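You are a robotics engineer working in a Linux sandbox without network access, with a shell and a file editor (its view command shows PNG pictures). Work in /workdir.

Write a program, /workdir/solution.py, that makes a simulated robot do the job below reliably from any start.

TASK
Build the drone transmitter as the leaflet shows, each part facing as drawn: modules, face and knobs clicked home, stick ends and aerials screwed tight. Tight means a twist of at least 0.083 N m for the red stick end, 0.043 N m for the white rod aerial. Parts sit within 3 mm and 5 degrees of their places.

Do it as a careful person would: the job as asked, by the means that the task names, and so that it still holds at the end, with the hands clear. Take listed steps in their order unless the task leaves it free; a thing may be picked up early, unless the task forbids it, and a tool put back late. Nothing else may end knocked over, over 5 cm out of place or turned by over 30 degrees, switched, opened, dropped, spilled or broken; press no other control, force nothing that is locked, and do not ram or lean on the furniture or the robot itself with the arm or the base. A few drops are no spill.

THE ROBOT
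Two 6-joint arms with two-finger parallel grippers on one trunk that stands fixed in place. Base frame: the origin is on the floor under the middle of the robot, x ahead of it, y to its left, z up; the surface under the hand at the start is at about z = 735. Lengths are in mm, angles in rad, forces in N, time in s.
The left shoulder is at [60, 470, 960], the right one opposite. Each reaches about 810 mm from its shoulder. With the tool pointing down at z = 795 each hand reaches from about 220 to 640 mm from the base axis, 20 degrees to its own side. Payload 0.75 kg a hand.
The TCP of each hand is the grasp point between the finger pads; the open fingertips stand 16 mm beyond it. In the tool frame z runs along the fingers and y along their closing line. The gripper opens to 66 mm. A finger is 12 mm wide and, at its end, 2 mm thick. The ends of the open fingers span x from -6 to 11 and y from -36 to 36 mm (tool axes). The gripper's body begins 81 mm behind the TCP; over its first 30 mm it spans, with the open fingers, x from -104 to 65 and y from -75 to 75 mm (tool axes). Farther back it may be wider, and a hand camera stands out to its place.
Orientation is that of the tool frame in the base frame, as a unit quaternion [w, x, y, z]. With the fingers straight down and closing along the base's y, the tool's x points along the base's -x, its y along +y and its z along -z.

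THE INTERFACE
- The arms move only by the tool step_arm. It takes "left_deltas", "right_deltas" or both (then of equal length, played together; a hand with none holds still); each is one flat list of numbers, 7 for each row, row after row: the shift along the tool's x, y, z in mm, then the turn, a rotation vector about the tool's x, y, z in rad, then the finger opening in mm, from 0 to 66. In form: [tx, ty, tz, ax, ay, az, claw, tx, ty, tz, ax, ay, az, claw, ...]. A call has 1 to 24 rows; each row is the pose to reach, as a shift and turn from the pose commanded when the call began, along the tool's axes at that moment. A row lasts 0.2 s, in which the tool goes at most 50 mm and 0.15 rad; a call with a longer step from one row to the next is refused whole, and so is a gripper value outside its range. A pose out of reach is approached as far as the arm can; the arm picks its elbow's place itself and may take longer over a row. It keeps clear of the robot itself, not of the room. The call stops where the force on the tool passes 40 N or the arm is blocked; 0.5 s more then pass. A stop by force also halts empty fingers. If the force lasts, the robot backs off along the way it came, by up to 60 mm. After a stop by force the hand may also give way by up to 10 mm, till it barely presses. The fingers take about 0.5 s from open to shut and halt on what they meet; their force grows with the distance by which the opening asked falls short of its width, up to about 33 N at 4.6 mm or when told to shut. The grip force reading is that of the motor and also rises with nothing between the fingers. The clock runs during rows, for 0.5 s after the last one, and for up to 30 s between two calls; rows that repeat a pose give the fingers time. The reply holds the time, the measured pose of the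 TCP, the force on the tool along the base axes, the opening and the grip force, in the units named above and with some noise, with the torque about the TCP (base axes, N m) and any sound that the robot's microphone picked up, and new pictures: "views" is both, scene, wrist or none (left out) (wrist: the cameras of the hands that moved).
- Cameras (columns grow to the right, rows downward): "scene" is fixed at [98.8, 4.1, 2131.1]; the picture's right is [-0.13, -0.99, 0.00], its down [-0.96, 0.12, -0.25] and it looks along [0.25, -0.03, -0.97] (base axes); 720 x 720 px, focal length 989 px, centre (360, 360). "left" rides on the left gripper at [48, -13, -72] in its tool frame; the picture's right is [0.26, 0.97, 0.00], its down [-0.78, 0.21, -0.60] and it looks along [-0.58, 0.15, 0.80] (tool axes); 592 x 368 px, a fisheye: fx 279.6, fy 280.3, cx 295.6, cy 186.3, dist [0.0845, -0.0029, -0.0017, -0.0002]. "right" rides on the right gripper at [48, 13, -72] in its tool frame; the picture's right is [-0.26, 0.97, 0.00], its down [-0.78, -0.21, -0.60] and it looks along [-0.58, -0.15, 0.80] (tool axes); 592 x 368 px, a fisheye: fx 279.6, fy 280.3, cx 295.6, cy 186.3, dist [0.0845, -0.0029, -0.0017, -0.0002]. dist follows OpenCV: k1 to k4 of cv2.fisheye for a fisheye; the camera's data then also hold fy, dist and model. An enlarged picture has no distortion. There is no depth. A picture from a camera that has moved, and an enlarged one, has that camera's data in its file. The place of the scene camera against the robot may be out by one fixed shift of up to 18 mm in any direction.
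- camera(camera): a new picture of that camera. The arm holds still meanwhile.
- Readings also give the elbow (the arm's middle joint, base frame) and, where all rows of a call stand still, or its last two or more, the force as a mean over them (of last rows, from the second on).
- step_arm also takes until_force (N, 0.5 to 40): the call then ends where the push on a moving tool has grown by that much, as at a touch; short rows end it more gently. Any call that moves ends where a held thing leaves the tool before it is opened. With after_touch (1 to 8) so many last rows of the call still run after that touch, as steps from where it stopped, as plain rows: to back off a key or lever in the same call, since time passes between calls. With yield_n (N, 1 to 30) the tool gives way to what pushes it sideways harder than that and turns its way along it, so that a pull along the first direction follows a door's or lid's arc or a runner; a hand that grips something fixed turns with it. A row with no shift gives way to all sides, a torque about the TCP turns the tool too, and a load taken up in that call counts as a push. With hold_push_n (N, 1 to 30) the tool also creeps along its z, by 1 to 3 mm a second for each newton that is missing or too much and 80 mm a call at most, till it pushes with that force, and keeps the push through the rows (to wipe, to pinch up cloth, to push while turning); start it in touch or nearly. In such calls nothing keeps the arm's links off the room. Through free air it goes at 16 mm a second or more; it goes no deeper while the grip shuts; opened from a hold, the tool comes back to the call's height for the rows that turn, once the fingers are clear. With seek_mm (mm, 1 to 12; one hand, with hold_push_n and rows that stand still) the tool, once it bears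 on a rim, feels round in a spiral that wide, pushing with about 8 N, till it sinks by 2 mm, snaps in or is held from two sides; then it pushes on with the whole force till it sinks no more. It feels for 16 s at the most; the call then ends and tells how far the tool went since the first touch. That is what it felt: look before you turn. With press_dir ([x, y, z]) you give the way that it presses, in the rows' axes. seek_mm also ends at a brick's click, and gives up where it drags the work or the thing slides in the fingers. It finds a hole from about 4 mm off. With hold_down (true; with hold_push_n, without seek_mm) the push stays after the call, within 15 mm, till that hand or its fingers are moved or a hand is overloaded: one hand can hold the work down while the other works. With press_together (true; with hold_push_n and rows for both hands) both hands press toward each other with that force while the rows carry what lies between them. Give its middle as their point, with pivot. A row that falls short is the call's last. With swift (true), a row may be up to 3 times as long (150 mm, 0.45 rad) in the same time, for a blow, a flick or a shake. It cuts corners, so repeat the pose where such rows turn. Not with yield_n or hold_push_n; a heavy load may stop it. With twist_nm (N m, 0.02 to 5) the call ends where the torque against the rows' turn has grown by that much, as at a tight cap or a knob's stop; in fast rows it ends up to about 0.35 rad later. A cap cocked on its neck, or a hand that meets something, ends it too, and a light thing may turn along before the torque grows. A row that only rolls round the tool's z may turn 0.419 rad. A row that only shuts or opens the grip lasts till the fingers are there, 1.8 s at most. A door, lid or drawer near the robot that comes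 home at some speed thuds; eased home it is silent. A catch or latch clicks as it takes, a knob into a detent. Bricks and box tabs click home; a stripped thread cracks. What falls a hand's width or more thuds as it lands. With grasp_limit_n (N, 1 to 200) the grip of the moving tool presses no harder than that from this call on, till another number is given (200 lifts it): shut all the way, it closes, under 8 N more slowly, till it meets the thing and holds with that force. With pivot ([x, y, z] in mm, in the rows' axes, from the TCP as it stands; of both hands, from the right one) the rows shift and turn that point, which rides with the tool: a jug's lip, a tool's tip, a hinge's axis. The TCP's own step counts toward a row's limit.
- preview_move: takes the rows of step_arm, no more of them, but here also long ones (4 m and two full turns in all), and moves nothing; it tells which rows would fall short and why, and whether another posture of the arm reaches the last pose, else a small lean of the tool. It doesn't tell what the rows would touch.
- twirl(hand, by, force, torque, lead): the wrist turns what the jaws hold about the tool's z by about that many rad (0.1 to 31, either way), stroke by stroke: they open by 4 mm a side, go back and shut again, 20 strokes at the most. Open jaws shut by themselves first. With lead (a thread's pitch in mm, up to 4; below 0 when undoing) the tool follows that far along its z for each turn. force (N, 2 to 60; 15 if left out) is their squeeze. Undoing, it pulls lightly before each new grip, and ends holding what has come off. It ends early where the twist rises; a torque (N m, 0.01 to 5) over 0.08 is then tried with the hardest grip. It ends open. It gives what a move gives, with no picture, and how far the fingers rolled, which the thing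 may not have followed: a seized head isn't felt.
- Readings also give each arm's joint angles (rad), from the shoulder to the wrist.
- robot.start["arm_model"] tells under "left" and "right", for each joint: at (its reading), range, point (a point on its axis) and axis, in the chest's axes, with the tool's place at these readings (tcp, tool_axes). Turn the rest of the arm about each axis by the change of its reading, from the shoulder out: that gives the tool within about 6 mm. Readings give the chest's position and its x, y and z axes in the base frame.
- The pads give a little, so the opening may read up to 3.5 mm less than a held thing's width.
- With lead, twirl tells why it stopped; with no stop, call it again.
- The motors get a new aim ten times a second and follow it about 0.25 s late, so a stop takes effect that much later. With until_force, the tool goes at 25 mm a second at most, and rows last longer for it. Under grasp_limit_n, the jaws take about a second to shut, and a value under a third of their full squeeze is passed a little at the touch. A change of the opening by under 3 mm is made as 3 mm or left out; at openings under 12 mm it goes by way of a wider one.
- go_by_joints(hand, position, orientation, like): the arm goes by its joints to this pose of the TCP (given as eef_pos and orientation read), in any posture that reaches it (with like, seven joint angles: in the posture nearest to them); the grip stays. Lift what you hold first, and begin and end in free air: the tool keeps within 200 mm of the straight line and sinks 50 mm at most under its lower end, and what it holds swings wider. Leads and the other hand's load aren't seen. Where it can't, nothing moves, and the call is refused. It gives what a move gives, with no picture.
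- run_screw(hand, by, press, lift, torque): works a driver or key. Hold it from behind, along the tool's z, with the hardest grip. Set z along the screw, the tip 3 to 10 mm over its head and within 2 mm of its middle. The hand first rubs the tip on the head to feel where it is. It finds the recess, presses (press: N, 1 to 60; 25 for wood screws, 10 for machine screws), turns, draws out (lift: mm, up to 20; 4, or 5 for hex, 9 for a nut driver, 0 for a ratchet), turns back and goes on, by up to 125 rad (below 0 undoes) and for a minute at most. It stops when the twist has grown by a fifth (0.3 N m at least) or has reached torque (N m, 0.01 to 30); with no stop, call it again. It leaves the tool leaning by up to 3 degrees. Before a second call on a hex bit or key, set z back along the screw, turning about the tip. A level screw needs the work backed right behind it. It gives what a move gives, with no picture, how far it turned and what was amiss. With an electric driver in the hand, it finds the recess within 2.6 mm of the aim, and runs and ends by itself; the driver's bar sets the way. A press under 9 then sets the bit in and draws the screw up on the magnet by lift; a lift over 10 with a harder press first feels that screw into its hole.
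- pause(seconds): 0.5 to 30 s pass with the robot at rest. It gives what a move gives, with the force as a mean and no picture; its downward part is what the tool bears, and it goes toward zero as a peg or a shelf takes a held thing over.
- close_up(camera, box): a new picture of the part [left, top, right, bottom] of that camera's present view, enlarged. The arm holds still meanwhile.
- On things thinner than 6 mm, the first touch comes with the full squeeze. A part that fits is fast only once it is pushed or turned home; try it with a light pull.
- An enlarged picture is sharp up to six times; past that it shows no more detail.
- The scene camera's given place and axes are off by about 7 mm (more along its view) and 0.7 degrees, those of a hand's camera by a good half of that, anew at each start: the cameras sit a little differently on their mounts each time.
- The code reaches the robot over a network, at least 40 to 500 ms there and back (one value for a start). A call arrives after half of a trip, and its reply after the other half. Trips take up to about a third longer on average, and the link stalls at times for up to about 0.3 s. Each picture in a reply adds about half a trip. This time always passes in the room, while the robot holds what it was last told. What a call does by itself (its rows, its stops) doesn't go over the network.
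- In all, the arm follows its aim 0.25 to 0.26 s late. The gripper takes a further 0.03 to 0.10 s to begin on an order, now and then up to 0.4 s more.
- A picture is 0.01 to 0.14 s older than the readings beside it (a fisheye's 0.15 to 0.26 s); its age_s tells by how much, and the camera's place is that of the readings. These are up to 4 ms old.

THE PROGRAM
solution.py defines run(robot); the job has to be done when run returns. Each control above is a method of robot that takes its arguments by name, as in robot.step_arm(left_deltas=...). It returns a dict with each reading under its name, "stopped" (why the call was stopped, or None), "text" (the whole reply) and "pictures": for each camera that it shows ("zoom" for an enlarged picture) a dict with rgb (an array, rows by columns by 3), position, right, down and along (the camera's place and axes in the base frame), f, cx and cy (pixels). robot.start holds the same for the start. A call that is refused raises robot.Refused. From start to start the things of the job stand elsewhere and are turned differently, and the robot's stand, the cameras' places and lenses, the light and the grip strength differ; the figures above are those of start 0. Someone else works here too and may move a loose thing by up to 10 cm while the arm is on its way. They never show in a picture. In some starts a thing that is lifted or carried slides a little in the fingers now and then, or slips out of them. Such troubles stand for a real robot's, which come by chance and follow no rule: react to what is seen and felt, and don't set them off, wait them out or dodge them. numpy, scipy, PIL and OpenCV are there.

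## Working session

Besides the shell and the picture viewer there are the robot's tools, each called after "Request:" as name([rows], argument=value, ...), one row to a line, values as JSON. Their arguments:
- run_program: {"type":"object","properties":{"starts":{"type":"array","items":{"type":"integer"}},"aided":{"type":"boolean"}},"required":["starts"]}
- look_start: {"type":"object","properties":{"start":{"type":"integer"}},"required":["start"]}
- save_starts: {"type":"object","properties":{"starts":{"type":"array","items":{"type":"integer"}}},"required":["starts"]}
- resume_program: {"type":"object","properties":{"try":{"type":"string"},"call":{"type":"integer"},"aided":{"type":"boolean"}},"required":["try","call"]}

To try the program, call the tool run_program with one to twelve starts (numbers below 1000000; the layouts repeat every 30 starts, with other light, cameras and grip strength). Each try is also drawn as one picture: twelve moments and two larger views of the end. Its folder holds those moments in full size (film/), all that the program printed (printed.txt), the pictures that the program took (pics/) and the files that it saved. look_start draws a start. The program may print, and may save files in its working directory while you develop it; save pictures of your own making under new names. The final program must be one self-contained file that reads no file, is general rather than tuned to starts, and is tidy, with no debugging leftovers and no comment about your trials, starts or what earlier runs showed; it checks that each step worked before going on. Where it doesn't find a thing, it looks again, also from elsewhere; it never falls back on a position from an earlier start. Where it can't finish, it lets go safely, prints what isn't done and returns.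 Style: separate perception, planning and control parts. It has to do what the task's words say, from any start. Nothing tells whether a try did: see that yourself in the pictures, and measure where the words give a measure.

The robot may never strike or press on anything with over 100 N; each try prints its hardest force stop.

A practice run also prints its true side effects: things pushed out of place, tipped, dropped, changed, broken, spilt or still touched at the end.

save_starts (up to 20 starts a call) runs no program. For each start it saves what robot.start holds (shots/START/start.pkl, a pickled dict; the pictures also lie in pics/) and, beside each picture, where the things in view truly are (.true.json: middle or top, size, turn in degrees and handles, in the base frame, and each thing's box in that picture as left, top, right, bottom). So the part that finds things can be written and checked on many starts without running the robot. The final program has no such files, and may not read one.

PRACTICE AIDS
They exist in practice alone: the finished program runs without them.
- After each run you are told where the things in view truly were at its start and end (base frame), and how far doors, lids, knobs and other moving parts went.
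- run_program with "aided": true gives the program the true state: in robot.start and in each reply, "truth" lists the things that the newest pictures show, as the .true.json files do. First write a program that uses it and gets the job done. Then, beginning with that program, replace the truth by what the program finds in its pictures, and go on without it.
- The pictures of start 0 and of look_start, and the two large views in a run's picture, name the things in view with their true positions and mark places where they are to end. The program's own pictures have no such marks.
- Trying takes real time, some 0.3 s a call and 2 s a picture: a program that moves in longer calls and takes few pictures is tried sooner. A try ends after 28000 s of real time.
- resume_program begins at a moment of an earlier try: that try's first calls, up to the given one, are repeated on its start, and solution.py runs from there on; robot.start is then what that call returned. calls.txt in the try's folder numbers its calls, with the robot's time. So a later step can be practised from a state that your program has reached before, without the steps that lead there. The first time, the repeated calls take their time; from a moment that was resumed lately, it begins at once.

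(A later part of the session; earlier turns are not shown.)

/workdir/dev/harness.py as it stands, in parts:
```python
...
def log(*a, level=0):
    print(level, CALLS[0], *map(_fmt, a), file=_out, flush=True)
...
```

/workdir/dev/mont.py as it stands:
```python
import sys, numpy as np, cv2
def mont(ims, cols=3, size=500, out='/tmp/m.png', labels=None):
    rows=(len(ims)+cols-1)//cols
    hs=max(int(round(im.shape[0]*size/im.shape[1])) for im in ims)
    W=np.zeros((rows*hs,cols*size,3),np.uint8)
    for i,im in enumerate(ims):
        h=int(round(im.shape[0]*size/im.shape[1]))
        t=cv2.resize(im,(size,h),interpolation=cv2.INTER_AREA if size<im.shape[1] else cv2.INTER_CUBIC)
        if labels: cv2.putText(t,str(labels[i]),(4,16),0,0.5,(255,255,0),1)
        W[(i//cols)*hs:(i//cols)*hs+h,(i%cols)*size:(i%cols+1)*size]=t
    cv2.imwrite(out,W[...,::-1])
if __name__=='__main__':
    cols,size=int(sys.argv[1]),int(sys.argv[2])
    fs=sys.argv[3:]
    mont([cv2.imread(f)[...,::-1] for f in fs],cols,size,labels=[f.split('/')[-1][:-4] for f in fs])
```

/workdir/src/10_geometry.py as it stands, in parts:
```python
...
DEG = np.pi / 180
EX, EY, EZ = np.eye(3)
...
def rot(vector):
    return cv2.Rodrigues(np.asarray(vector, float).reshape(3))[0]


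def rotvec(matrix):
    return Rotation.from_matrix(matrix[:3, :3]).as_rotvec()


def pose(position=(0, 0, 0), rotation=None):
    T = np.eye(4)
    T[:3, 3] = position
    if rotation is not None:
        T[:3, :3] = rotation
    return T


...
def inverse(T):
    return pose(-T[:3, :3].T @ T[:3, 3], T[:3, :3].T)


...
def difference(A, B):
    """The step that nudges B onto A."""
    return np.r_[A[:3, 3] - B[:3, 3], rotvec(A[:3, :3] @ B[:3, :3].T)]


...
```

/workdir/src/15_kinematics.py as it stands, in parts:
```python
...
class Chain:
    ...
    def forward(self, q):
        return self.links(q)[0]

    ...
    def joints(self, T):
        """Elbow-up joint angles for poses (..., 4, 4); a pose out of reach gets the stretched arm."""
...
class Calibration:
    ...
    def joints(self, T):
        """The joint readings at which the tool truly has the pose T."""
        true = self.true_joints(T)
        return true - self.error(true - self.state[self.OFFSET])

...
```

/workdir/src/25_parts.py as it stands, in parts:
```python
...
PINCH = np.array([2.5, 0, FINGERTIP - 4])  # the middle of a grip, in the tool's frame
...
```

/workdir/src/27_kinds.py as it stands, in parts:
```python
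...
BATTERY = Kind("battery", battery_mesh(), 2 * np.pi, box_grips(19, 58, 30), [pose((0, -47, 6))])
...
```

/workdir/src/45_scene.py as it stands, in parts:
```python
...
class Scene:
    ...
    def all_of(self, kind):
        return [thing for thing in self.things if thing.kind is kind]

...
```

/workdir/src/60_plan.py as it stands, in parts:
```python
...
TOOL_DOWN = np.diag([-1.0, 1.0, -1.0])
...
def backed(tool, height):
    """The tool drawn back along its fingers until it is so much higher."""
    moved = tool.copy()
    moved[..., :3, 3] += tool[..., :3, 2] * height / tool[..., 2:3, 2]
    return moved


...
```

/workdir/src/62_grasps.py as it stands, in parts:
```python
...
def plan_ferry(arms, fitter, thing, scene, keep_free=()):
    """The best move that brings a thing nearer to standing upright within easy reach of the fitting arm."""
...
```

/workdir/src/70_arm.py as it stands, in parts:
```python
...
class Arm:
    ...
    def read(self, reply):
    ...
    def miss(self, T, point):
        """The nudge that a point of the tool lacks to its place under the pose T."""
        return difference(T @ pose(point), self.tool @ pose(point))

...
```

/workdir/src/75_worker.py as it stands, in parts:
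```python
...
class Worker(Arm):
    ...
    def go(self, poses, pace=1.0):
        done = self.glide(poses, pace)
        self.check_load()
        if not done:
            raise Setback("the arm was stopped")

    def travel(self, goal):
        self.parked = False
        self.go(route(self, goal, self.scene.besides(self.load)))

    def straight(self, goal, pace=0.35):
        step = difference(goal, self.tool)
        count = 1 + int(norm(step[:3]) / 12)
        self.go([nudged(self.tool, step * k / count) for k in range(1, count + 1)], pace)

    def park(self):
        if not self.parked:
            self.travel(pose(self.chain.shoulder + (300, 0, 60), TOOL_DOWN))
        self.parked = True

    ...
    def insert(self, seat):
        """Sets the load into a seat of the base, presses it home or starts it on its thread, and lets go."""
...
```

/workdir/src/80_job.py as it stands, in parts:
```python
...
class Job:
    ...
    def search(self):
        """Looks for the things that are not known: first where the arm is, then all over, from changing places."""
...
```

View /tmp/m.png

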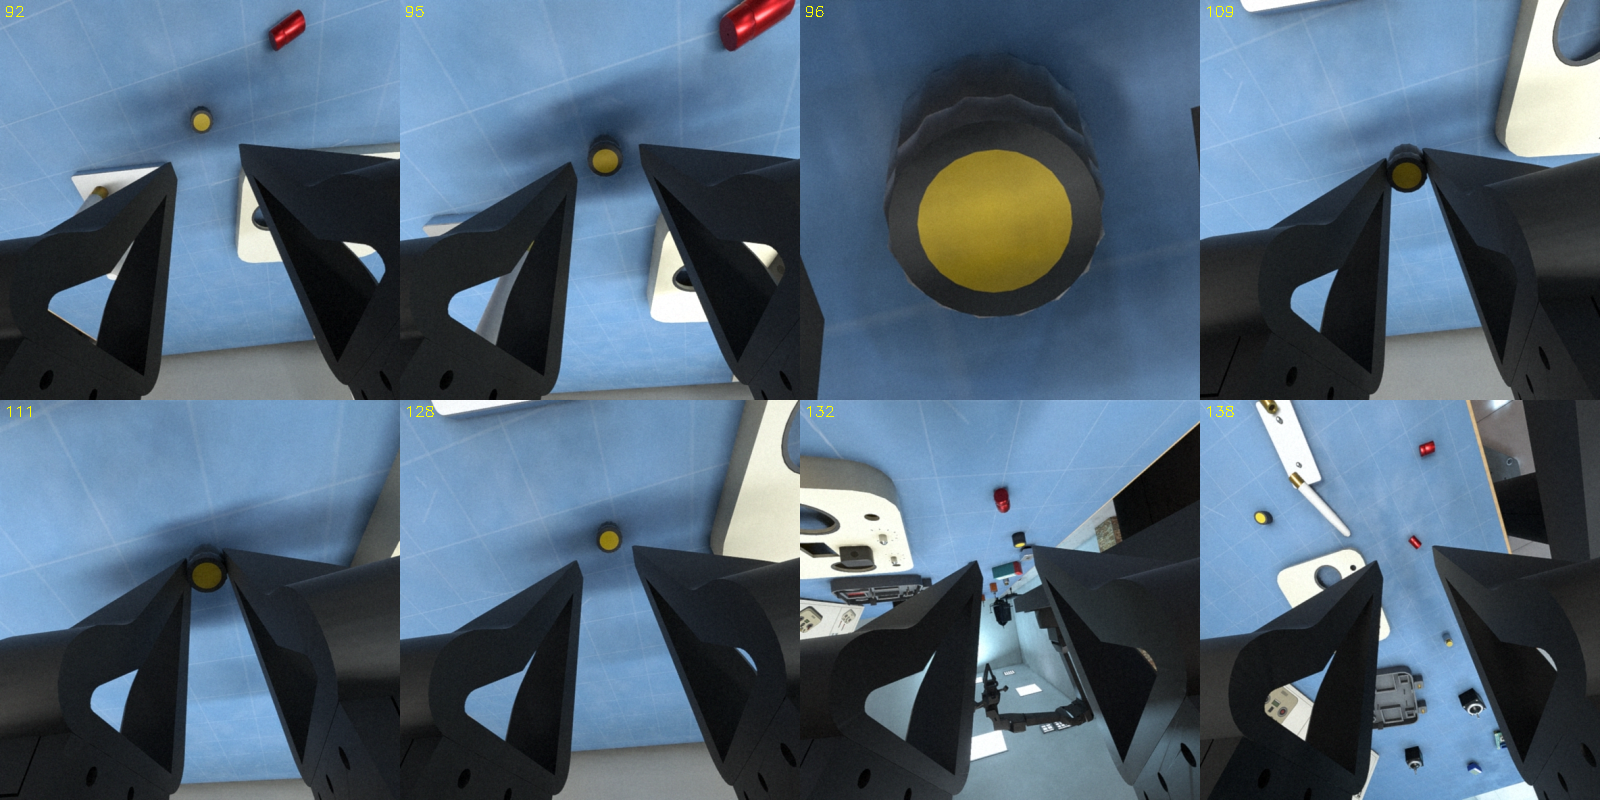

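```bash
cd /workdir && python3 - <<'E'
import sys; sys.path.insert(0,'dev')
from mont import mont
import cv2,glob
fs=sorted(glob.glob('runs/025_start3/film/*.png'))
ims=[cv2.imread(f)[...,::-1] for f in (fs[5],fs[6],fs[7],fs[11])]
print(ims[0].shape)
mont(ims,2,800)
E
grep -n REPLY runs/025_start3/log.txt | head; sed -n '255,278p' runs/025_start3/calls.txt | tr '\n' ';' | cut -c1-300; dev/lg 025_start3 3 255 262
```

```text
(400, 640, 3)
255 265.9 s close_up;256 266.7 s step_arm;257 267.5 s step_arm;258 268.3 s step_arm;259 269.1 s step_arm;260 269.9 s step_arm;261 270.6 s step_arm;262 271.4 s step_arm;263 272.1 s step_arm;264 272.9 s step_arm;265 273.7 s step_arm;266 274.4 s step_arm;267 275.2 s step_arm;268 275.9 s step_arm;269 27
255   judge battery gain 2.24 support 0.67 moved [-0.4 -0.5 1.1 | -0.1 0.2 -0.1]
255   locate battery [-0.4 -0.5 1.1 | -0.1 0.2 -0.1]
256     settle [6.3 6.1 -21.2 | 0.2 0.5 -0.1] step [-13.4 45.9 -12.8 -7.6 -59.7 0.0] got [-15.3 -1.2 -10.1 -8.7 -59.1 7.2]
257     settle [-2.7 -5.8 -27.8 | -3.3 0.9 -0.7] step [0.0 46.3 -7.9 12.2 4.2 -0.0] got [-0.3 -0.3 -6.2 11.0 7.5 3.9]
258     settle [-2.2 -6.6 -29.0 | -3.6 0.5 -0.1] step [0.0 47.0 -4.4 5.6 0.0 -0.0] got [-0.6 0.3 -7.0 12.1 -0.6 -3.8]
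259     settle [-1.5 -8.7 -30.8 | -4.1 -0.0 0.2] step [0.0 48.0 -0.0 -0.0 5.7 -0.0] got [0.5 0.6 2.7 -5.3 0.4 10.5]
260     settle [-1.6 -7.9 -30.2 | -4.2 0.0 0.5] step [0.0 48.0 -2.0 0.0 4.8 -22.3] got [-0.4 8.6 -2.9 0.4 3.9 -24.7]
261     settle [-1.8 -6.8 -26.4 | -3.2 0.3 -0.5] step [0.0 42.3 -2.2 0.0 3.3 -0.0] got [1.3 5.5 -6.5 -2.0 6.7 0.1]
262     settle [-2.1 -6.7 -25.0 | -2.9 0.4 -0.4] step [0.0 38.8 0.0 3.9 0.0 -0.0] got [0.0 0.3 -0.5 -0.0 -0.4 0.0]
File "solution.py", line 2416, in run
  (experiment if 'experiment' in globals() else main)(job)
  ~~~~~~~~~~~~~~~~~~~~~~~~~~~~~~~~~~~~~~~~~~~~~~~~~~~^^^^^
File "solution.py", line 2420, in main
  try: job.build(); print('built')
       ~~~~~~~~~^^
File "solution.py", line 2345, in build
  self.persist(self.fit_part, kind, seat)
  ~~~~~~~~~~~~^^^^^^^^^^^^^^^^^^^^^^^^^^^
File "solution.py", line 2332, in persist
  if step(*arguments):
     ~~~~^^^^^^^^^^^^
File "solution.py", line 2317, in fit_part
  self.ferry(things[0])
  ~~~~~~~~~~^^^^^^^^^^^
File "solution.py", line 2285, in ferry
  worker.take(move.thing, move.hold)
  ~~~~~~~~~~~^^^^^^^^^^^^^^^^^^^^^^^
File "solution.py", line 1995, in take
  self.grip(0, grasp_limit_n=200)
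  ~~~~~~~~~^^^^^^^^^^^^^^^^^^^^^^
File "solution.py", line 1840, in grip
  return self.send([self.chain.forward(self.q + DROOP)], **options)
         ~~~~~~~~~^^^^^^^^^^^^^^^^^^^^^^^^^^^^^^^^^^^^^^^^^^^^^^^^^
File "solution.py", line 1725, in send
  reply = self.read(self.robot.step_arm(**{self.side + "_deltas": np.ravel(rows).tolist()}, **options))
                    ~~~~~~~~~~~~~~~~~~~^^^^^^^^^^^^^^^^^^^^^^^^^^^^^^^^^^^^^^^^^^^^^^^^^^^^^^^^^^^^^^^
File "solution.py", line 2396, in call
  r = getattr(self._r, name)(**kw); CALLS[0] += 1; _last['t'] = r.get('time_s', _last.get('t'))
         ~~~~~~~~~~~~^^
fused: row 1 steps farther than a row can; nothing moved
```

View /tmp/m.png

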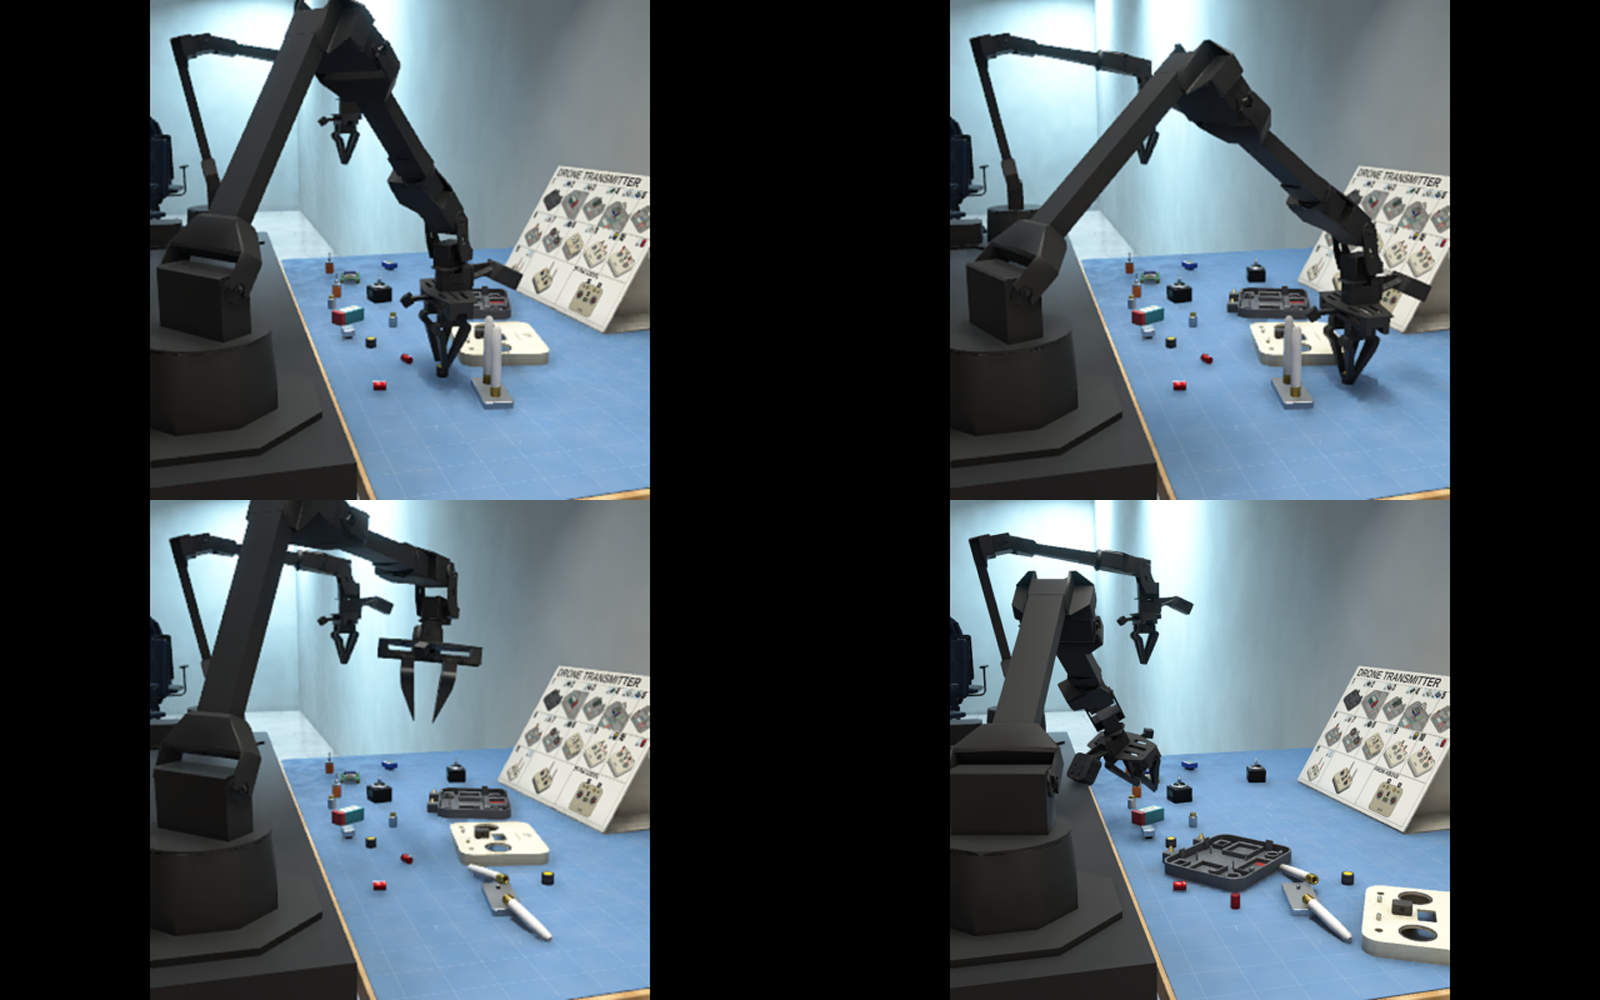

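```bash
cd /workdir && cat dev/build.py && cat > dev/exp_prev.py <<'E'
def experiment(job):
    arm = job.fitter; robot = arm.robot
    arm.go([pose((330, -150, 900), TOOL_DOWN)] )
    def prev(Ts):
        back = inverse(arm.chain.forward(arm.aim))
        rows = [[*(back @ T)[:3, 3], *rotvec(back @ T), 40] for T in Ts]
        r = robot._r.preview_move(right_deltas=np.ravel(rows).tolist()); return r
    thing = job.scene.all_of(BATTERY)[0]
    move = plan_ferry(job.workers, job.fitter, thing, job.scene)
    T = thing.T @ move.hold.tools
    log('pose', T[:3, 3], T[:3, 0], T[:3, 2])
    r = prev([arm.chain.forward(arm.calibration.joints(backed(T, h))) for h in (100, 60, 40, 30, 20, 10, 0)])
    log(r['text']); log(list(r.keys()))
    for y in (100, -100, -300):
        for yaw in (0, 90, 180):
            r = prev([pose((x, y, 750), rot(EZ * yaw * DEG) @ TOOL_DOWN) for x in range(330, 120, -15)])
            log(y, yaw, r['text'][:700])
E
python3 dev/build.py --resume 025_start3 247 dev/exp_prev.py
```

```text
import sys,glob,json,re
# usage: build.py [--final] [--resume RUN CALL] [--stop N] [experiment.py]
a=sys.argv[1:]; s=''.join(open(f).read() for f in sorted(glob.glob('/workdir/src/*.py'))); cfg={}
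if '--final' in a: s=''.join(l for l in s.splitlines(True) if not l.rstrip().endswith('# DEV'))
else:
    if '--resume' in a: i=a.index('--resume'); cfg['resume']=[a[i+1],int(a[i+2])]
    if '--stop' in a: cfg['stop']=int(a[a.index('--stop')+1])
    s+='\n\n'+open('/workdir/dev/harness.py').read().replace("json.load(open('/workdir/dev/config.json'))",repr(cfg))
    for x in a:
        if x.endswith('.py'): s+='\n\n'+open(x).read()
open('/workdir/solution.py','w').write(s); compile(s,'s','exec'); print(len(s.splitlines()),'lines',cfg)
2440 lines {'resume': ['025_start3', 247]}
```

Request:
resume_program(try="025_start3", call=247)

```text
start 3: the program ran to its end; ended at 252 s after 11 calls; force stops 0; side effects: none; picture: runs/026_start3/film.png
truly, at the start (base frame, mm): grey transmitter base middle [544.0, 152.0, 749.0], turned 70.0 degrees; green transmitter board middle [357.0, 453.0, 743.0], turned 170.0 degrees; teal transmitter battery middle [294.0, 117.0, 747.0], turned -148.0 degrees; control stick unit middle [596.0, 383.0, 762.0], turned 80.0 degrees; orange toggle switch unit middle [302.0, 302.0, 761.0], turned 163.0 degrees; silver vibration motor middle [278.0, 217.0, 748.0], turned -164.0 degrees; control stick unit middle [384.0, 253.0, 762.0], turned 101.0 degrees; orange toggle switch unit middle [322.0, 538.0, 761.0], turned -23.0 degrees; silver vibration motor middle [368.0, 65.0, 748.0], turned 59.0 degrees; blue display module middle [474.0, 542.0, 744.0], turned -73.0 degrees; silver radio module middle [407.0, 49.0, 744.0], turned 99.0 degrees; cream transmitter face middle [505.0, -94.0, 751.0], turned 79.0 degrees; red stick end middle [280.0, -222.0, 741.0], turned 169.0 degrees; yellow-topped knob middle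 [306.0, -36.0, 742.0], turned -169.0 degrees; white rod aerial middle [426.0, -257.0, 793.0], turned -99.0 degrees; red stick end middle [344.0, -125.0, 741.0], turned 108.0 degrees
truly, at the end (base frame, mm): grey transmitter base middle [366.0, -143.0, 749.0], turned 40.0 degrees; green transmitter board middle [357.0, 453.0, 743.0], turned 170.0 degrees; teal transmitter battery middle [294.0, 117.0, 747.0], turned -148.0 degrees; control stick unit middle [596.0, 383.0, 762.0], turned 80.0 degrees; orange toggle switch unit middle [302.0, 302.0, 761.0], turned 163.0 degrees; silver vibration motor middle [278.0, 217.0, 748.0], turned -164.0 degrees; control stick unit middle [384.0, 253.0, 762.0], turned 101.0 degrees; orange toggle switch unit middle [322.0, 538.0, 761.0], turned -23.0 degrees; silver vibration motor middle [368.0, 65.0, 748.0], turned 59.0 degrees; blue display module middle [474.0, 542.0, 744.0], turned -73.0 degrees; silver radio module middle [277.0, 22.0, 744.0], turned 90.0 degrees; cream transmitter face middle [538.0, -418.0, 751.0], turned 60.0 degrees; red stick end middle [280.0, -222.0, 741.0], turned 169.0 degrees; yellow-topped knob middle [306.0, -36.0, 742.0], turned -169.0 degrees; white rod aerial middle [451.0, -231.0, 747.0], turned -27.0 degrees; red stick end middle [337.0, -298.0, 744.0], turned 90.0 degrees
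```

```bash
cd /workdir && cut -c1-900 runs/026_start3/log.txt | head -60
```

```text
0 248 pose [292.8 112.7 761.9] [0.7 0.5 0.5] [0.4 0.3 -0.9]
0 248 right hand would fall short: row 1, 2, 3, 4, 5, 6, 7 (row 1: the arm would meet the other arm; short by 267.0 mm and 2.583 rad; no clear posture reaches the last pose from here)
0 248 ['stopped', 'text', 'right hand would fall short', 'pictures']
0 248 100 0 right hand would fall short: row 1, 2, 3, 4, 5, 6, 7, 8, 9, 10, 11, 12, 13, 14 (row 1: the arm would meet the other arm; short by 298.0 mm and 0.035 rad; no clear posture reaches the last pose from here)
0 248 100 90 right hand would fall short: row 1, 2, 3, 4, 5, 6, 7, 8, 9, 10, 11, 12, 13, 14 (row 1: the arm would meet the other arm; short by 297.0 mm and 1.588 rad; no clear posture reaches the last pose from here)
0 248 100 180 right hand would fall short: row 1, 2, 3, 4, 5, 6, 7, 8, 9, 10, 11, 12, 13, 14 (row 1: the arm would meet the other arm; short by 297.0 mm and 3.107 rad; no clear posture reaches the last pose from here)
0 248 -100 0 right hand would fall short: row 1, 2, 3, 4, 5, 6, 7, 8, 9, 10, 11, 12, 13, 14 (row 1: the arm would meet the other arm; short by 163.0 mm and 0.052 rad; no clear posture reaches the last pose from here)
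0 248 -100 90 right hand would fall short: row 1, 2, 3, 4, 5, 6, 7, 8, 9, 10, 11, 12, 13, 14 (row 1: the arm would meet the other arm; short by 162.0 mm and 1.571 rad; no clear posture reaches the last pose from here)
0 248 -100 180 right hand would fall short: row 1, 2, 3, 4, 5, 6, 7, 8, 9, 10, 11, 12, 13, 14 (row 1: the arm would meet the other arm; short by 109.0 mm and 2.077 rad; no clear posture reaches the last pose from here)
0 248 -300 0 right hand would fall short: row 8, 9, 10, 11, 12, 13, 14 (row 8: the arm would meet the robot's body; short by 15.0 mm and 0.0 rad; no clear posture reaches the last pose from here)
0 248 -300 90 right hand would fall short: row 7, 8, 9, 10, 11, 12, 13, 14 (row 7: the arm would meet the robot's body; short by 10.0 mm and 0.0 rad; no clear posture reaches the last pose from here)
0 248 -300 180 right hand would fall short: row 1, 2, 3, 4, 5, 6, 7, 8, 9, 10, 11, 12, 13, 14 (row 1: joint 6 at its end (1 is at the shoulder); short by 46.0 mm and 0.698 rad; no clear posture reaches the last pose from here)
0 248 END t 251 cpu 1
```

```bash
cd /workdir && cat > dev/exp_prev.py <<'E'
def experiment(job):
    import re
    arm = job.fitter; robot = arm.robot
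    job.helper.park()
    def prev(Ts):
        back = inverse(arm.chain.forward(arm.aim))
        rows = [[*(back @ T)[:3, 3], *rotvec(back @ T), 40] for T in Ts]
        r = robot._r.preview_move(right_deltas=np.ravel(rows).tolist())['text']
        m = re.search(r'row (\d+): ([^;]*); short by (\S+) mm', r)
        return (int(m[1]), m[2], float(m[3])) if m else (0, r[:60], 0)
    thing = job.scene.all_of(BATTERY)[0]
    move = plan_ferry(job.workers, job.fitter, thing, job.scene)
    T = thing.T @ move.hold.tools
    log('pose', T[:3, 3], T[:3, 0], T[:3, 2])
    arm.travel(pose((380, -150, 900), TOOL_DOWN))
    log(prev([arm.chain.forward(arm.calibration.joints(backed(T, h))) for h in (100, 60, 40, 30, 20, 10, 0)]))
    for y in (0, -200, -470):
        for z in (750, 800, 850, 900):
            out = []
            for yaw in (0, 90, 140):
                R = rot(EZ * (yaw * DEG + np.arctan2(y + 470, 260))) @ TOOL_DOWN
                xs = np.arange(330, 60, -15)
                k, why, short = prev([pose((340, y, 900), R)] + [pose((x, y, z), R) for x in xs])
                out.append((yaw, int(xs[k - 2] + short), why[-22:]) if k else None)
            log(y, z, str(out))
    for y in (0, -200):
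        for x in (270, 300):
            out = []
            for yaw in (0, 90, 140, -140):
                leans = np.arange(0, 60, 5)
                Rs = [rot(-EY * l * DEG) @ rot(EZ * (yaw * DEG + np.arctan2(y + 470, 260))) @ TOOL_DOWN for l in leans]
                k, why, short = prev([pose((340, y, 900), Rs[0])] + [pose((x, y, 755), R) for R in Rs])
                out.append((yaw, int(leans[k - 2]), why[-22:]) if k else None)
            log('lean', y, x, str(out))
E
python3 dev/build.py --resume 025_start3 247 dev/exp_prev.py
```

```text
2457 lines {'resume': ['025_start3', 247]}
```

Request:
resume_program(try="025_start3", call=247)

```text
start 3: the program ran to its end; ended at 260 s after 55 calls; force stops 0; side effects: none; picture: runs/027_start3/film.png
truly, at the start (base frame, mm): grey transmitter base middle [544.0, 152.0, 749.0], turned 70.0 degrees; green transmitter board middle [357.0, 453.0, 743.0], turned 170.0 degrees; teal transmitter battery middle [294.0, 117.0, 747.0], turned -148.0 degrees; control stick unit middle [596.0, 383.0, 762.0], turned 80.0 degrees; orange toggle switch unit middle [302.0, 302.0, 761.0], turned 163.0 degrees; silver vibration motor middle [278.0, 217.0, 748.0], turned -164.0 degrees; control stick unit middle [384.0, 253.0, 762.0], turned 101.0 degrees; orange toggle switch unit middle [322.0, 538.0, 761.0], turned -23.0 degrees; silver vibration motor middle [368.0, 65.0, 748.0], turned 59.0 degrees; blue display module middle [474.0, 542.0, 744.0], turned -73.0 degrees; silver radio module middle [407.0, 49.0, 744.0], turned 99.0 degrees; cream transmitter face middle [505.0, -94.0, 751.0], turned 79.0 degrees; red stick end middle [280.0, -222.0, 741.0], turned 169.0 degrees; yellow-topped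 knob middle [306.0, -36.0, 742.0], turned -169.0 degrees; white rod aerial middle [426.0, -257.0, 793.0], turned -99.0 degrees; red stick end middle [344.0, -125.0, 741.0], turned 108.0 degrees
truly, at the end (base frame, mm): grey transmitter base middle [366.0, -143.0, 749.0], turned 40.0 degrees; green transmitter board middle [357.0, 453.0, 743.0], turned 170.0 degrees; teal transmitter battery middle [294.0, 117.0, 747.0], turned -148.0 degrees; control stick unit middle [596.0, 383.0, 762.0], turned 80.0 degrees; orange toggle switch unit middle [302.0, 302.0, 761.0], turned 163.0 degrees; silver vibration motor middle [278.0, 217.0, 748.0], turned -164.0 degrees; control stick unit middle [384.0, 253.0, 762.0], turned 101.0 degrees; orange toggle switch unit middle [322.0, 538.0, 761.0], turned -23.0 degrees; silver vibration motor middle [368.0, 65.0, 748.0], turned 59.0 degrees; blue display module middle [474.0, 542.0, 744.0], turned -73.0 degrees; silver radio module middle [277.0, 22.0, 744.0], turned 90.0 degrees; cream transmitter face middle [538.0, -418.0, 751.0], turned 60.0 degrees; red stick end middle [280.0, -222.0, 741.0], turned 169.0 degrees; yellow-topped knob middle [306.0, -36.0, 742.0], turned -169.0 degrees; white rod aerial middle [451.0, -231.0, 747.0], turned -27.0 degrees; red stick end middle [337.0, -298.0, 744.0], turned 90.0 degrees
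```

```bash
cd /workdir && cut -c1-400 runs/027_start3/log.txt | head -60
```

```text
0 248 pose [292.8 112.7 761.9] [0.7 0.5 0.5] [0.4 0.3 -0.9]
0 249 1 joint 6 at its end (1 is at the shoulder) 86.00
0 249 0 750 [(0, 248, " meet the robot's body"), (90, 227, " meet the robot's body"), (140, 113, '(1 is at the shoulder)')]
0 249 0 800 [(0, 213, " meet the robot's body"), (90, 208, " meet the robot's body"), (140, 113, '(1 is at the shoulder)')]
0 249 0 850 [None, None, (140, 113, '(1 is at the shoulder)')]
0 249 0 900 [None, None, (140, 113, '(1 is at the shoulder)')]
0 249 -200 750 [(0, 240, " meet the robot's body"), (90, 241, " meet the robot's body"), (140, 90, '(1 is at the shoulder)')]
0 249 -200 800 [(0, 212, " meet the robot's body"), (90, 214, " meet the robot's body"), (140, 90, '(1 is at the shoulder)')]
0 249 -200 850 [(0, 190, " meet the robot's body"), (90, 186, " meet the robot's body"), (140, 90, '(1 is at the shoulder)')]
0 249 -200 900 [None, None, (140, 90, '(1 is at the shoulder)')]
0 249 -470 750 [(0, 241, " meet the robot's body"), (90, 252, " meet the robot's body"), (140, 259, " meet the robot's body")]
0 249 -470 800 [(0, 227, " meet the robot's body"), (90, 242, " meet the robot's body"), (140, 241, " meet the robot's body")]
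0 249 -470 850 [(0, 191, " meet the robot's body"), (90, 203, " meet the robot's body"), (140, 204, " meet the robot's body")]
0 249 -470 900 [(0, 175, " meet the robot's body"), (90, 177, " meet the robot's body"), (140, 175, " meet the robot's body")]
0 249 lean 0 270 [(0, 20, " meet the robot's body"), (90, 15, " meet the robot's body"), (140, 55, '(1 is at the shoulder)'), (-140, 20, " meet the robot's body")]
0 249 lean 0 300 [(0, 50, " meet the robot's body"), (90, 20, " meet the robot's body"), (140, 55, '(1 is at the shoulder)'), (-140, 35, '(1 is at the shoulder)')]
0 249 lean -200 270 [(0, 25, " meet the robot's body"), (90, 15, " meet the robot's body"), (140, 55, '(1 is at the shoulder)'), (-140, 20, '(1 is at the shoulder)')]
0 249 lean -200 300 [(0, 50, " meet the robot's body"), (90, 25, " meet the robot's body"), (140, 55, '(1 is at the shoulder)'), (-140, 20, '(1 is at the shoulder)')]
0 249 END t 257 cpu 1
```

```bash
cd /workdir && cat > dev/exp_prev.py <<'E'
def experiment(job):
    arm = job.fitter; robot = arm.robot
    job.helper.park()
    thing = job.scene.all_of(BATTERY)[0]
    move = plan_ferry(job.workers, job.fitter, thing, job.scene)
    T = thing.T @ move.hold.tools
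    arm.opening = 50
    arm.travel(backed(T, 66))
    known = set(arm.reply)
    log(sorted(known))
    for h in (50, 30, 10, 0):
        arm.straight(backed(T, h))
        log(h, arm.miss(backed(T, h), PINCH), {k: arm.reply[k] for k in arm.reply if k not in known}, arm.reply['stopped'], 1000 * (arm.aim - arm.q)[None])
    log(arm.reply['text'])
    for k in range(3):
        q = arm.q
        arm.read(robot.step_arm(right_deltas=[0, 0, -8, 0, 0, 0, 50]))
        log(difference(arm.chain.forward(arm.q), arm.chain.forward(q)), {k: arm.reply[k] for k in arm.reply if k not in known})
E
python3 dev/build.py --resume 025_start3 247 dev/exp_prev.py
```

```text
2441 lines {'resume': ['025_start3', 247]}
```

Request:
resume_program(try="025_start3", call=247)

```text
start 3: the program ran to its end; ended at 270 s after 10 calls; force stops 0; side effects: none; picture: runs/028_start3/film.png
truly, at the start (base frame, mm): grey transmitter base middle [544.0, 152.0, 749.0], turned 70.0 degrees; green transmitter board middle [357.0, 453.0, 743.0], turned 170.0 degrees; teal transmitter battery middle [294.0, 117.0, 747.0], turned -148.0 degrees; control stick unit middle [596.0, 383.0, 762.0], turned 80.0 degrees; orange toggle switch unit middle [302.0, 302.0, 761.0], turned 163.0 degrees; silver vibration motor middle [278.0, 217.0, 748.0], turned -164.0 degrees; control stick unit middle [384.0, 253.0, 762.0], turned 101.0 degrees; orange toggle switch unit middle [322.0, 538.0, 761.0], turned -23.0 degrees; silver vibration motor middle [368.0, 65.0, 748.0], turned 59.0 degrees; blue display module middle [474.0, 542.0, 744.0], turned -73.0 degrees; silver radio module middle [407.0, 49.0, 744.0], turned 99.0 degrees; cream transmitter face middle [505.0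, -94.0, 751.0], turned 79.0 degrees; red stick end middle [280.0, -222.0, 741.0], turned 169.0 degrees; yellow-topped knob middle [306.0, -36.0, 742.0], turned -169.0 degrees; white rod aerial middle [426.0, -257.0, 793.0], turned -99.0 degrees; red stick end middle [344.0, -125.0, 741.0], turned 108.0 degrees
truly, at the end (base frame, mm): grey transmitter base middle [366.0, -143.0, 749.0], turned 40.0 degrees; green transmitter board middle [357.0, 453.0, 743.0], turned 170.0 degrees; teal transmitter battery middle [294.0, 117.0, 747.0], turned -148.0 degrees; control stick unit middle [596.0, 383.0, 762.0], turned 80.0 degrees; orange toggle switch unit middle [302.0, 302.0, 761.0], turned 163.0 degrees; silver vibration motor middle [278.0, 217.0, 748.0], turned -164.0 degrees; control stick unit middle [384.0, 253.0, 762.0], turned 101.0 degrees; silver vibration motor middle [368.0, 65.0, 748.0], turned 59.0 degrees; blue display module middle [474.0, 542.0, 744.0], turned -73.0 degrees; silver radio module middle [277.0, 22.0, 744.0], turned 90.0 degrees; cream transmitter face middle [538.0, -418.0, 751.0], turned 60.0 degrees; red stick end middle [280.0, -222.0, 741.0], turned 169.0 degrees; yellow-topped knob middle [306.0, -36.0, 742.0], turned -169.0 degrees; white rod aerial middle [451.0, -231.0, 747.0], turned -27.0 degrees; red stick end middle [337.0, -298.0, 744.0], turned 90.0 degrees; yellow-topped knob middle [517.0, -257.0, 742.0], turned -1.0 degrees
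```

```bash
cd /workdir && cut -c1-600 runs/028_start3/log.txt | head -60
```

```text
0 250 ['chest axes', 'chest position', 'left_contact_force', 'left_eef_pos', 'left_elbow', 'left_finger_gap', 'left_grasp_force', 'left_joint angles', 'left_orientation', 'left_torque', 'pictures', "right joints allow a turn about the tool's z of", 'right_contact_force', 'right_eef_pos', 'right_elbow', 'right_finger_gap', 'right_grasp_force', 'right_joint angles', 'right_orientation', 'right_torque', 'stopped', 'text', 'time_s']
0 251 50 [-0.6 0.2 3.1 | 0.2 -0.0 0.1] {} None [-0.1 -2.9 -8.0 0.7 -5.0 -6.3]
0 252 30 [5.6 3.8 -10.3 | 0.4 0.2 -0.2] {'right hand out of reach, approached as far as the arm can': "row 2 (row 2: the arm would meet the robot's body; short by 4.0 mm and 0.0 rad)"} None [-3.0 38.0 -8.0 1.0 -19.1 -4.3]
0 253 10 [5.3 3.1 -32.2 | -0.6 0.5 0.2] {'right hand out of reach, approached as far as the arm can': "row 2 (row 2: the arm would meet the robot's body; short by 4.0 mm and 0.0 rad)"} None [-3.0 5.0 -8.0 0.9 -30.7 -8.1]
0 254 0 [9.9 5.5 -42.3 | -0.7 0.5 0.1] {'right hand out of reach, approached as far as the arm can': "row 1 (row 1: the arm would meet the robot's body; short by 12.0 mm and 0.035 rad)"} None [-20.3 119.0 -8.0 3.6 -32.1 -15.6]
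0 254 time_s: 267.8
left_eef_pos: [353.0, 472.7, 1021.9]
left_orientation: [-0.013, 0.047, 0.999, 0.026]
left_contact_force: [2.3, -0.5, 0.7]
left_torque: [-0.05, -0.04, 0.05]
left_finger_gap: 30.3
left_grasp_force: 0.1
left_joint angles: [0.026, -0.192, 0.0, 1.913, -0.052, 1.447, -0.061]
left_elbow: [61.1, 470.0, 1266.1]
right_eef_pos: [271.3, 115.2, 806.1]
right_orientation: [-0.088, 0.927, 0.259, 0.256]
right_contact_force: [-2.9, -8.3, 4.9]
right_torque: [-0.36, 0.28, 0.0]
right_finger_gap: 50.0
right_grasp_force: 0.0
right_joint angles: [1.335, 0.883, 0.0, 1.129, -0.52, 0.775, -2.04]
right_elbow: [123.2, -208.0, 1105.0]
right hand out of reach, approached as far as the arm can: row 1 (row 1: the arm would meet the robot's body; short by 12.0 mm and 0.035 rad)
right joints allow a turn about the tool's z of: [5.061, 0.0]
chest position: [0.1, -0.1, 959.9]
chest axes: [[1.0, 0.0, 0.0], [0.0, 1.0, 0.0], [0.0, 0.0, 1.0]]
0 255 [0.7 -1.2 -0.7 | 0.1 0.2 -0.6] {}
0 256 [-1.4 -3.7 -0.5 | -0.3 0.3 -0.4] {}
0 257 [-4.5 -4.5 -1.0 | -1.0 0.0 0.3] {}
0 257 END t 270 cpu 1
```

```bash
cd /workdir && W=120 dev/lg 025_start0 1 1500 2914 | grep 'stroke\|twists\|insert\|REPLY' | awk '{$1=$1};1' | cut -c1-100 | (head -42; echo ...; tail -38)
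```

```text
1512 twists [0.07, 0.0, 0.0]
1512 stroke left -2.10 firm 0 gap 11.40 [-0.0 -1.1 0.2]
1523 twists [0.06, 0.05, 0.02]
1523 stroke left -2.58 firm 0 gap 10.60 [-0.4 -2.1 -0.6]
1533 twists [0.08, 0.04, 0.05]
1533 stroke left -3.08 firm 0 gap 11.40 [-0.1 -1.4 -1.1]
1545 twists [0.02, 0.07, 0.06]
1545 stroke left -3.57 firm 0 gap 10.60 [-0.7 -2.6 -0.4]
1558 twists [0.04, 0.05, 0.0]
1558 stroke left -4.06 firm 0 gap 11.80 [0.6 0.1 -0.6]
1567 twists [0.06, 0.03, 0.03]
1567 stroke left -4.55 firm 0 gap 11.40 [-0.6 -1.5 -0.4]
1580 twists [0.01, -0.02, 0.03]
1580 stroke left -5.05 firm 0 gap 11.00 [-0.4 -1.9 -0.5]
1591 twists [0.04, 0.07, 0.06]
1591 stroke left -5.54 firm 0 gap 10.30 [-0.4 -3.0 -0.3]
1603 twists [0.01, 0.04, 0.03]
1603 stroke left -6.04 firm 0 gap 10.30 [0.4 -2.7 -0.2]
1614 twists [0.09, 0.12, 0.07]
1614 stroke left -6.53 firm 0 gap 11.80 [0.4 0.8 -0.0]
1624 twists [0.12, 0.16, 0.17]
1624 stroke left -7.03 firm 1 gap 9.90 [0.7 -1.4 0.5]
1640 twists [0.02, 0.0, -0.02]
1640 stroke left -7.53 firm 0 gap 11.80 [0.3 0.5 1.3]
1651 twists [0.22, 0.18, 0.2]
1651 stroke left -8.01 firm 1 gap 11.80 [1.4 -0.8 0.5]
1665 twists [0.07, 0.08, 0.04]
1665 stroke left -8.50 firm 0 gap 11.40 [0.3 0.1 0.0]
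1674 twists [0.07, 0.04, 0.03]
1674 stroke left -8.99 firm 0 gap 11.40 [0.1 -1.5 -0.1]
1684 twists [0.15, 0.15, 0.14]
1684 stroke left -9.49 firm 1 gap 9.90 [0.9 -1.8 -0.5]
1697 twists [0.03, 0.06, 0.08]
1697 stroke left -9.98 firm 0 gap 11.00 [0.5 -1.4 -0.9]
1707 twists [0.09, 0.06, 0.08]
1707 stroke left -10.47 firm 0 gap 9.50 [1.1 -0.7 0.1]
1718 twists [-0.04, 0.01, -0.03]
1718 stroke left -10.98 firm 0 gap 11.40 [-0.2 0.7 0.5]
1728 twists [0.08, 0.07, 0.08]
1728 stroke left -11.46 firm 0 gap 11.00 [-0.3 -2.2 0.1]
1739 twists [0.02, 0.01, 0.01]
1739 stroke left -11.96 firm 0 gap 11.40 [-0.7 -0.4 -0.4]
...
ap 12.20 [0.2 0.3 -0.5]
2779 insert aerial [40.0 81.0 20.0] cost 0.0
2821 stroke left 29.59 firm 0 gap 12.20 [1.5 -0.3 -0.3]
2832 stroke left 24.21 firm 0 gap 12.20 [0.8 -1.9 -0.5]
2841 stroke left 18.83 firm 0 gap 12.20 [0.3 -2.1 -0.1]
2852 stroke left 13.44 firm 0 gap 12.20 [-0.3 -2.4 0.0]
2864 stroke left 8.05 firm 0 gap 12.20 [2.2 0.4 0.4]
2876 stroke left 2.68 firm 0 gap 12.20 [2.3 0.3 -0.1]
2886 twists [0.03, -0.03, 0.0]
2886 stroke left 0.21 firm 0 gap 12.20 [1.9 1.4 -1.1]
2899 twists [0.14, 0.15, 0.12]
2899 stroke left -0.28 firm 1 gap 12.20 [-1.0 -0.4 -0.2]
2909 twists [0.09, 0.08, 0.06]
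2909 stroke left -0.77 firm 2 gap 12.20 [1.3 -0.4 -0.7]
```

```bash
cd /workdir && cat dev/ed.py dev/t_plan.py
```

```text
def edit(p,*pairs):
    p='/workdir/'+p; s=open(p).read()
    for a,b in pairs:
        assert a in s,(p,a); s=s.replace(a,b)
    open(p,'w').write(s)
def between(p,a,b,new):
    p='/workdir/'+p; s=open(p).read(); i=s.index(a); j=s.index(b,i) if b else len(s); open(p,'w').write(s[:i]+new+s[j:])
exec(open('/workdir/dev/lib.py').read())
ims=[]
for s in map(int,sys.argv[1:]) if sys.argv[1:] else range(20):
    A=fake_arms(s); sc=fake_scene(s); arms=list(A.values()); R=A['right']; t0=time.time(); out=[]; nf=0
    for it in range(12):
        p=plan_site(arms,R,sc)
        if p is None: break
        m,bl=p
        if bl:
            ph=[Thing(BASE,slide(sc.base.T,m.goal,f)) for f in np.linspace(0,1,5)]
            for b in bl:
                f=plan_ferry(arms,R,b,sc,ph); out.append('clear %s %s'%(b.kind.name,f and (f.arm.side[0],float(round(f.cost,1))))); nf+=1
                if f: b.T=f.goal
        out.append('BASE %s %s->%s %d c%.1f'%(m.arm.side,sc.base.T[:2,3].round(),m.goal[:2,3],wrap(yaw_of(m.goal)-yaw_of(sc.base.T))/DEG,m.cost)); sc.base.T=m.goal
    ims.append(plan_view(full_truth(s),[(t,(255,0,0)) for t in sc.things]))
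    out.append('maxd %d'%norm(apply(sc.base.T,SEAT_POINTS)[:,:2]-R.chain.shoulder[:2]).max())
    for kind in LEAFLET_ORDER:
        for seat in kind.seats:
            L=sc.all_of(kind)
            if not L: continue
            t=min(L,key=lambda t:norm(t.middle-R.chain.shoulder))
            for it in range(4):
                h=plan_fitting(R,t,sc.base.T@seat,sc.things)
                if h is not None and (h.costs<4.5 or it>0):
                    if h.costs>4.5: out.append('%s fit %.1f'%(kind.name,h.costs))
                    break
                f=plan_ferry(arms,R,t,sc)
                if f is None:
                    out.append('%s NO FERRY (%s) blocked by %s'%(kind.name,h and round(h.costs,1),getattr(getattr(in_the_way(arms,t,sc.things),'kind',0),'name',None))); break
                nf+=1
                if f.cost>8 or it>0: out.append('%s ferry%d %s %.1f'%(kind.name,it,f.arm.side[0],f.cost))
                t.T=f.goal
            sc.join_to_base(t,seat)
    print(s,round(time.time()-t0,1),'ferries',nf,'; '.join(out),flush=True)
mont(ims[:6],3,600)
```

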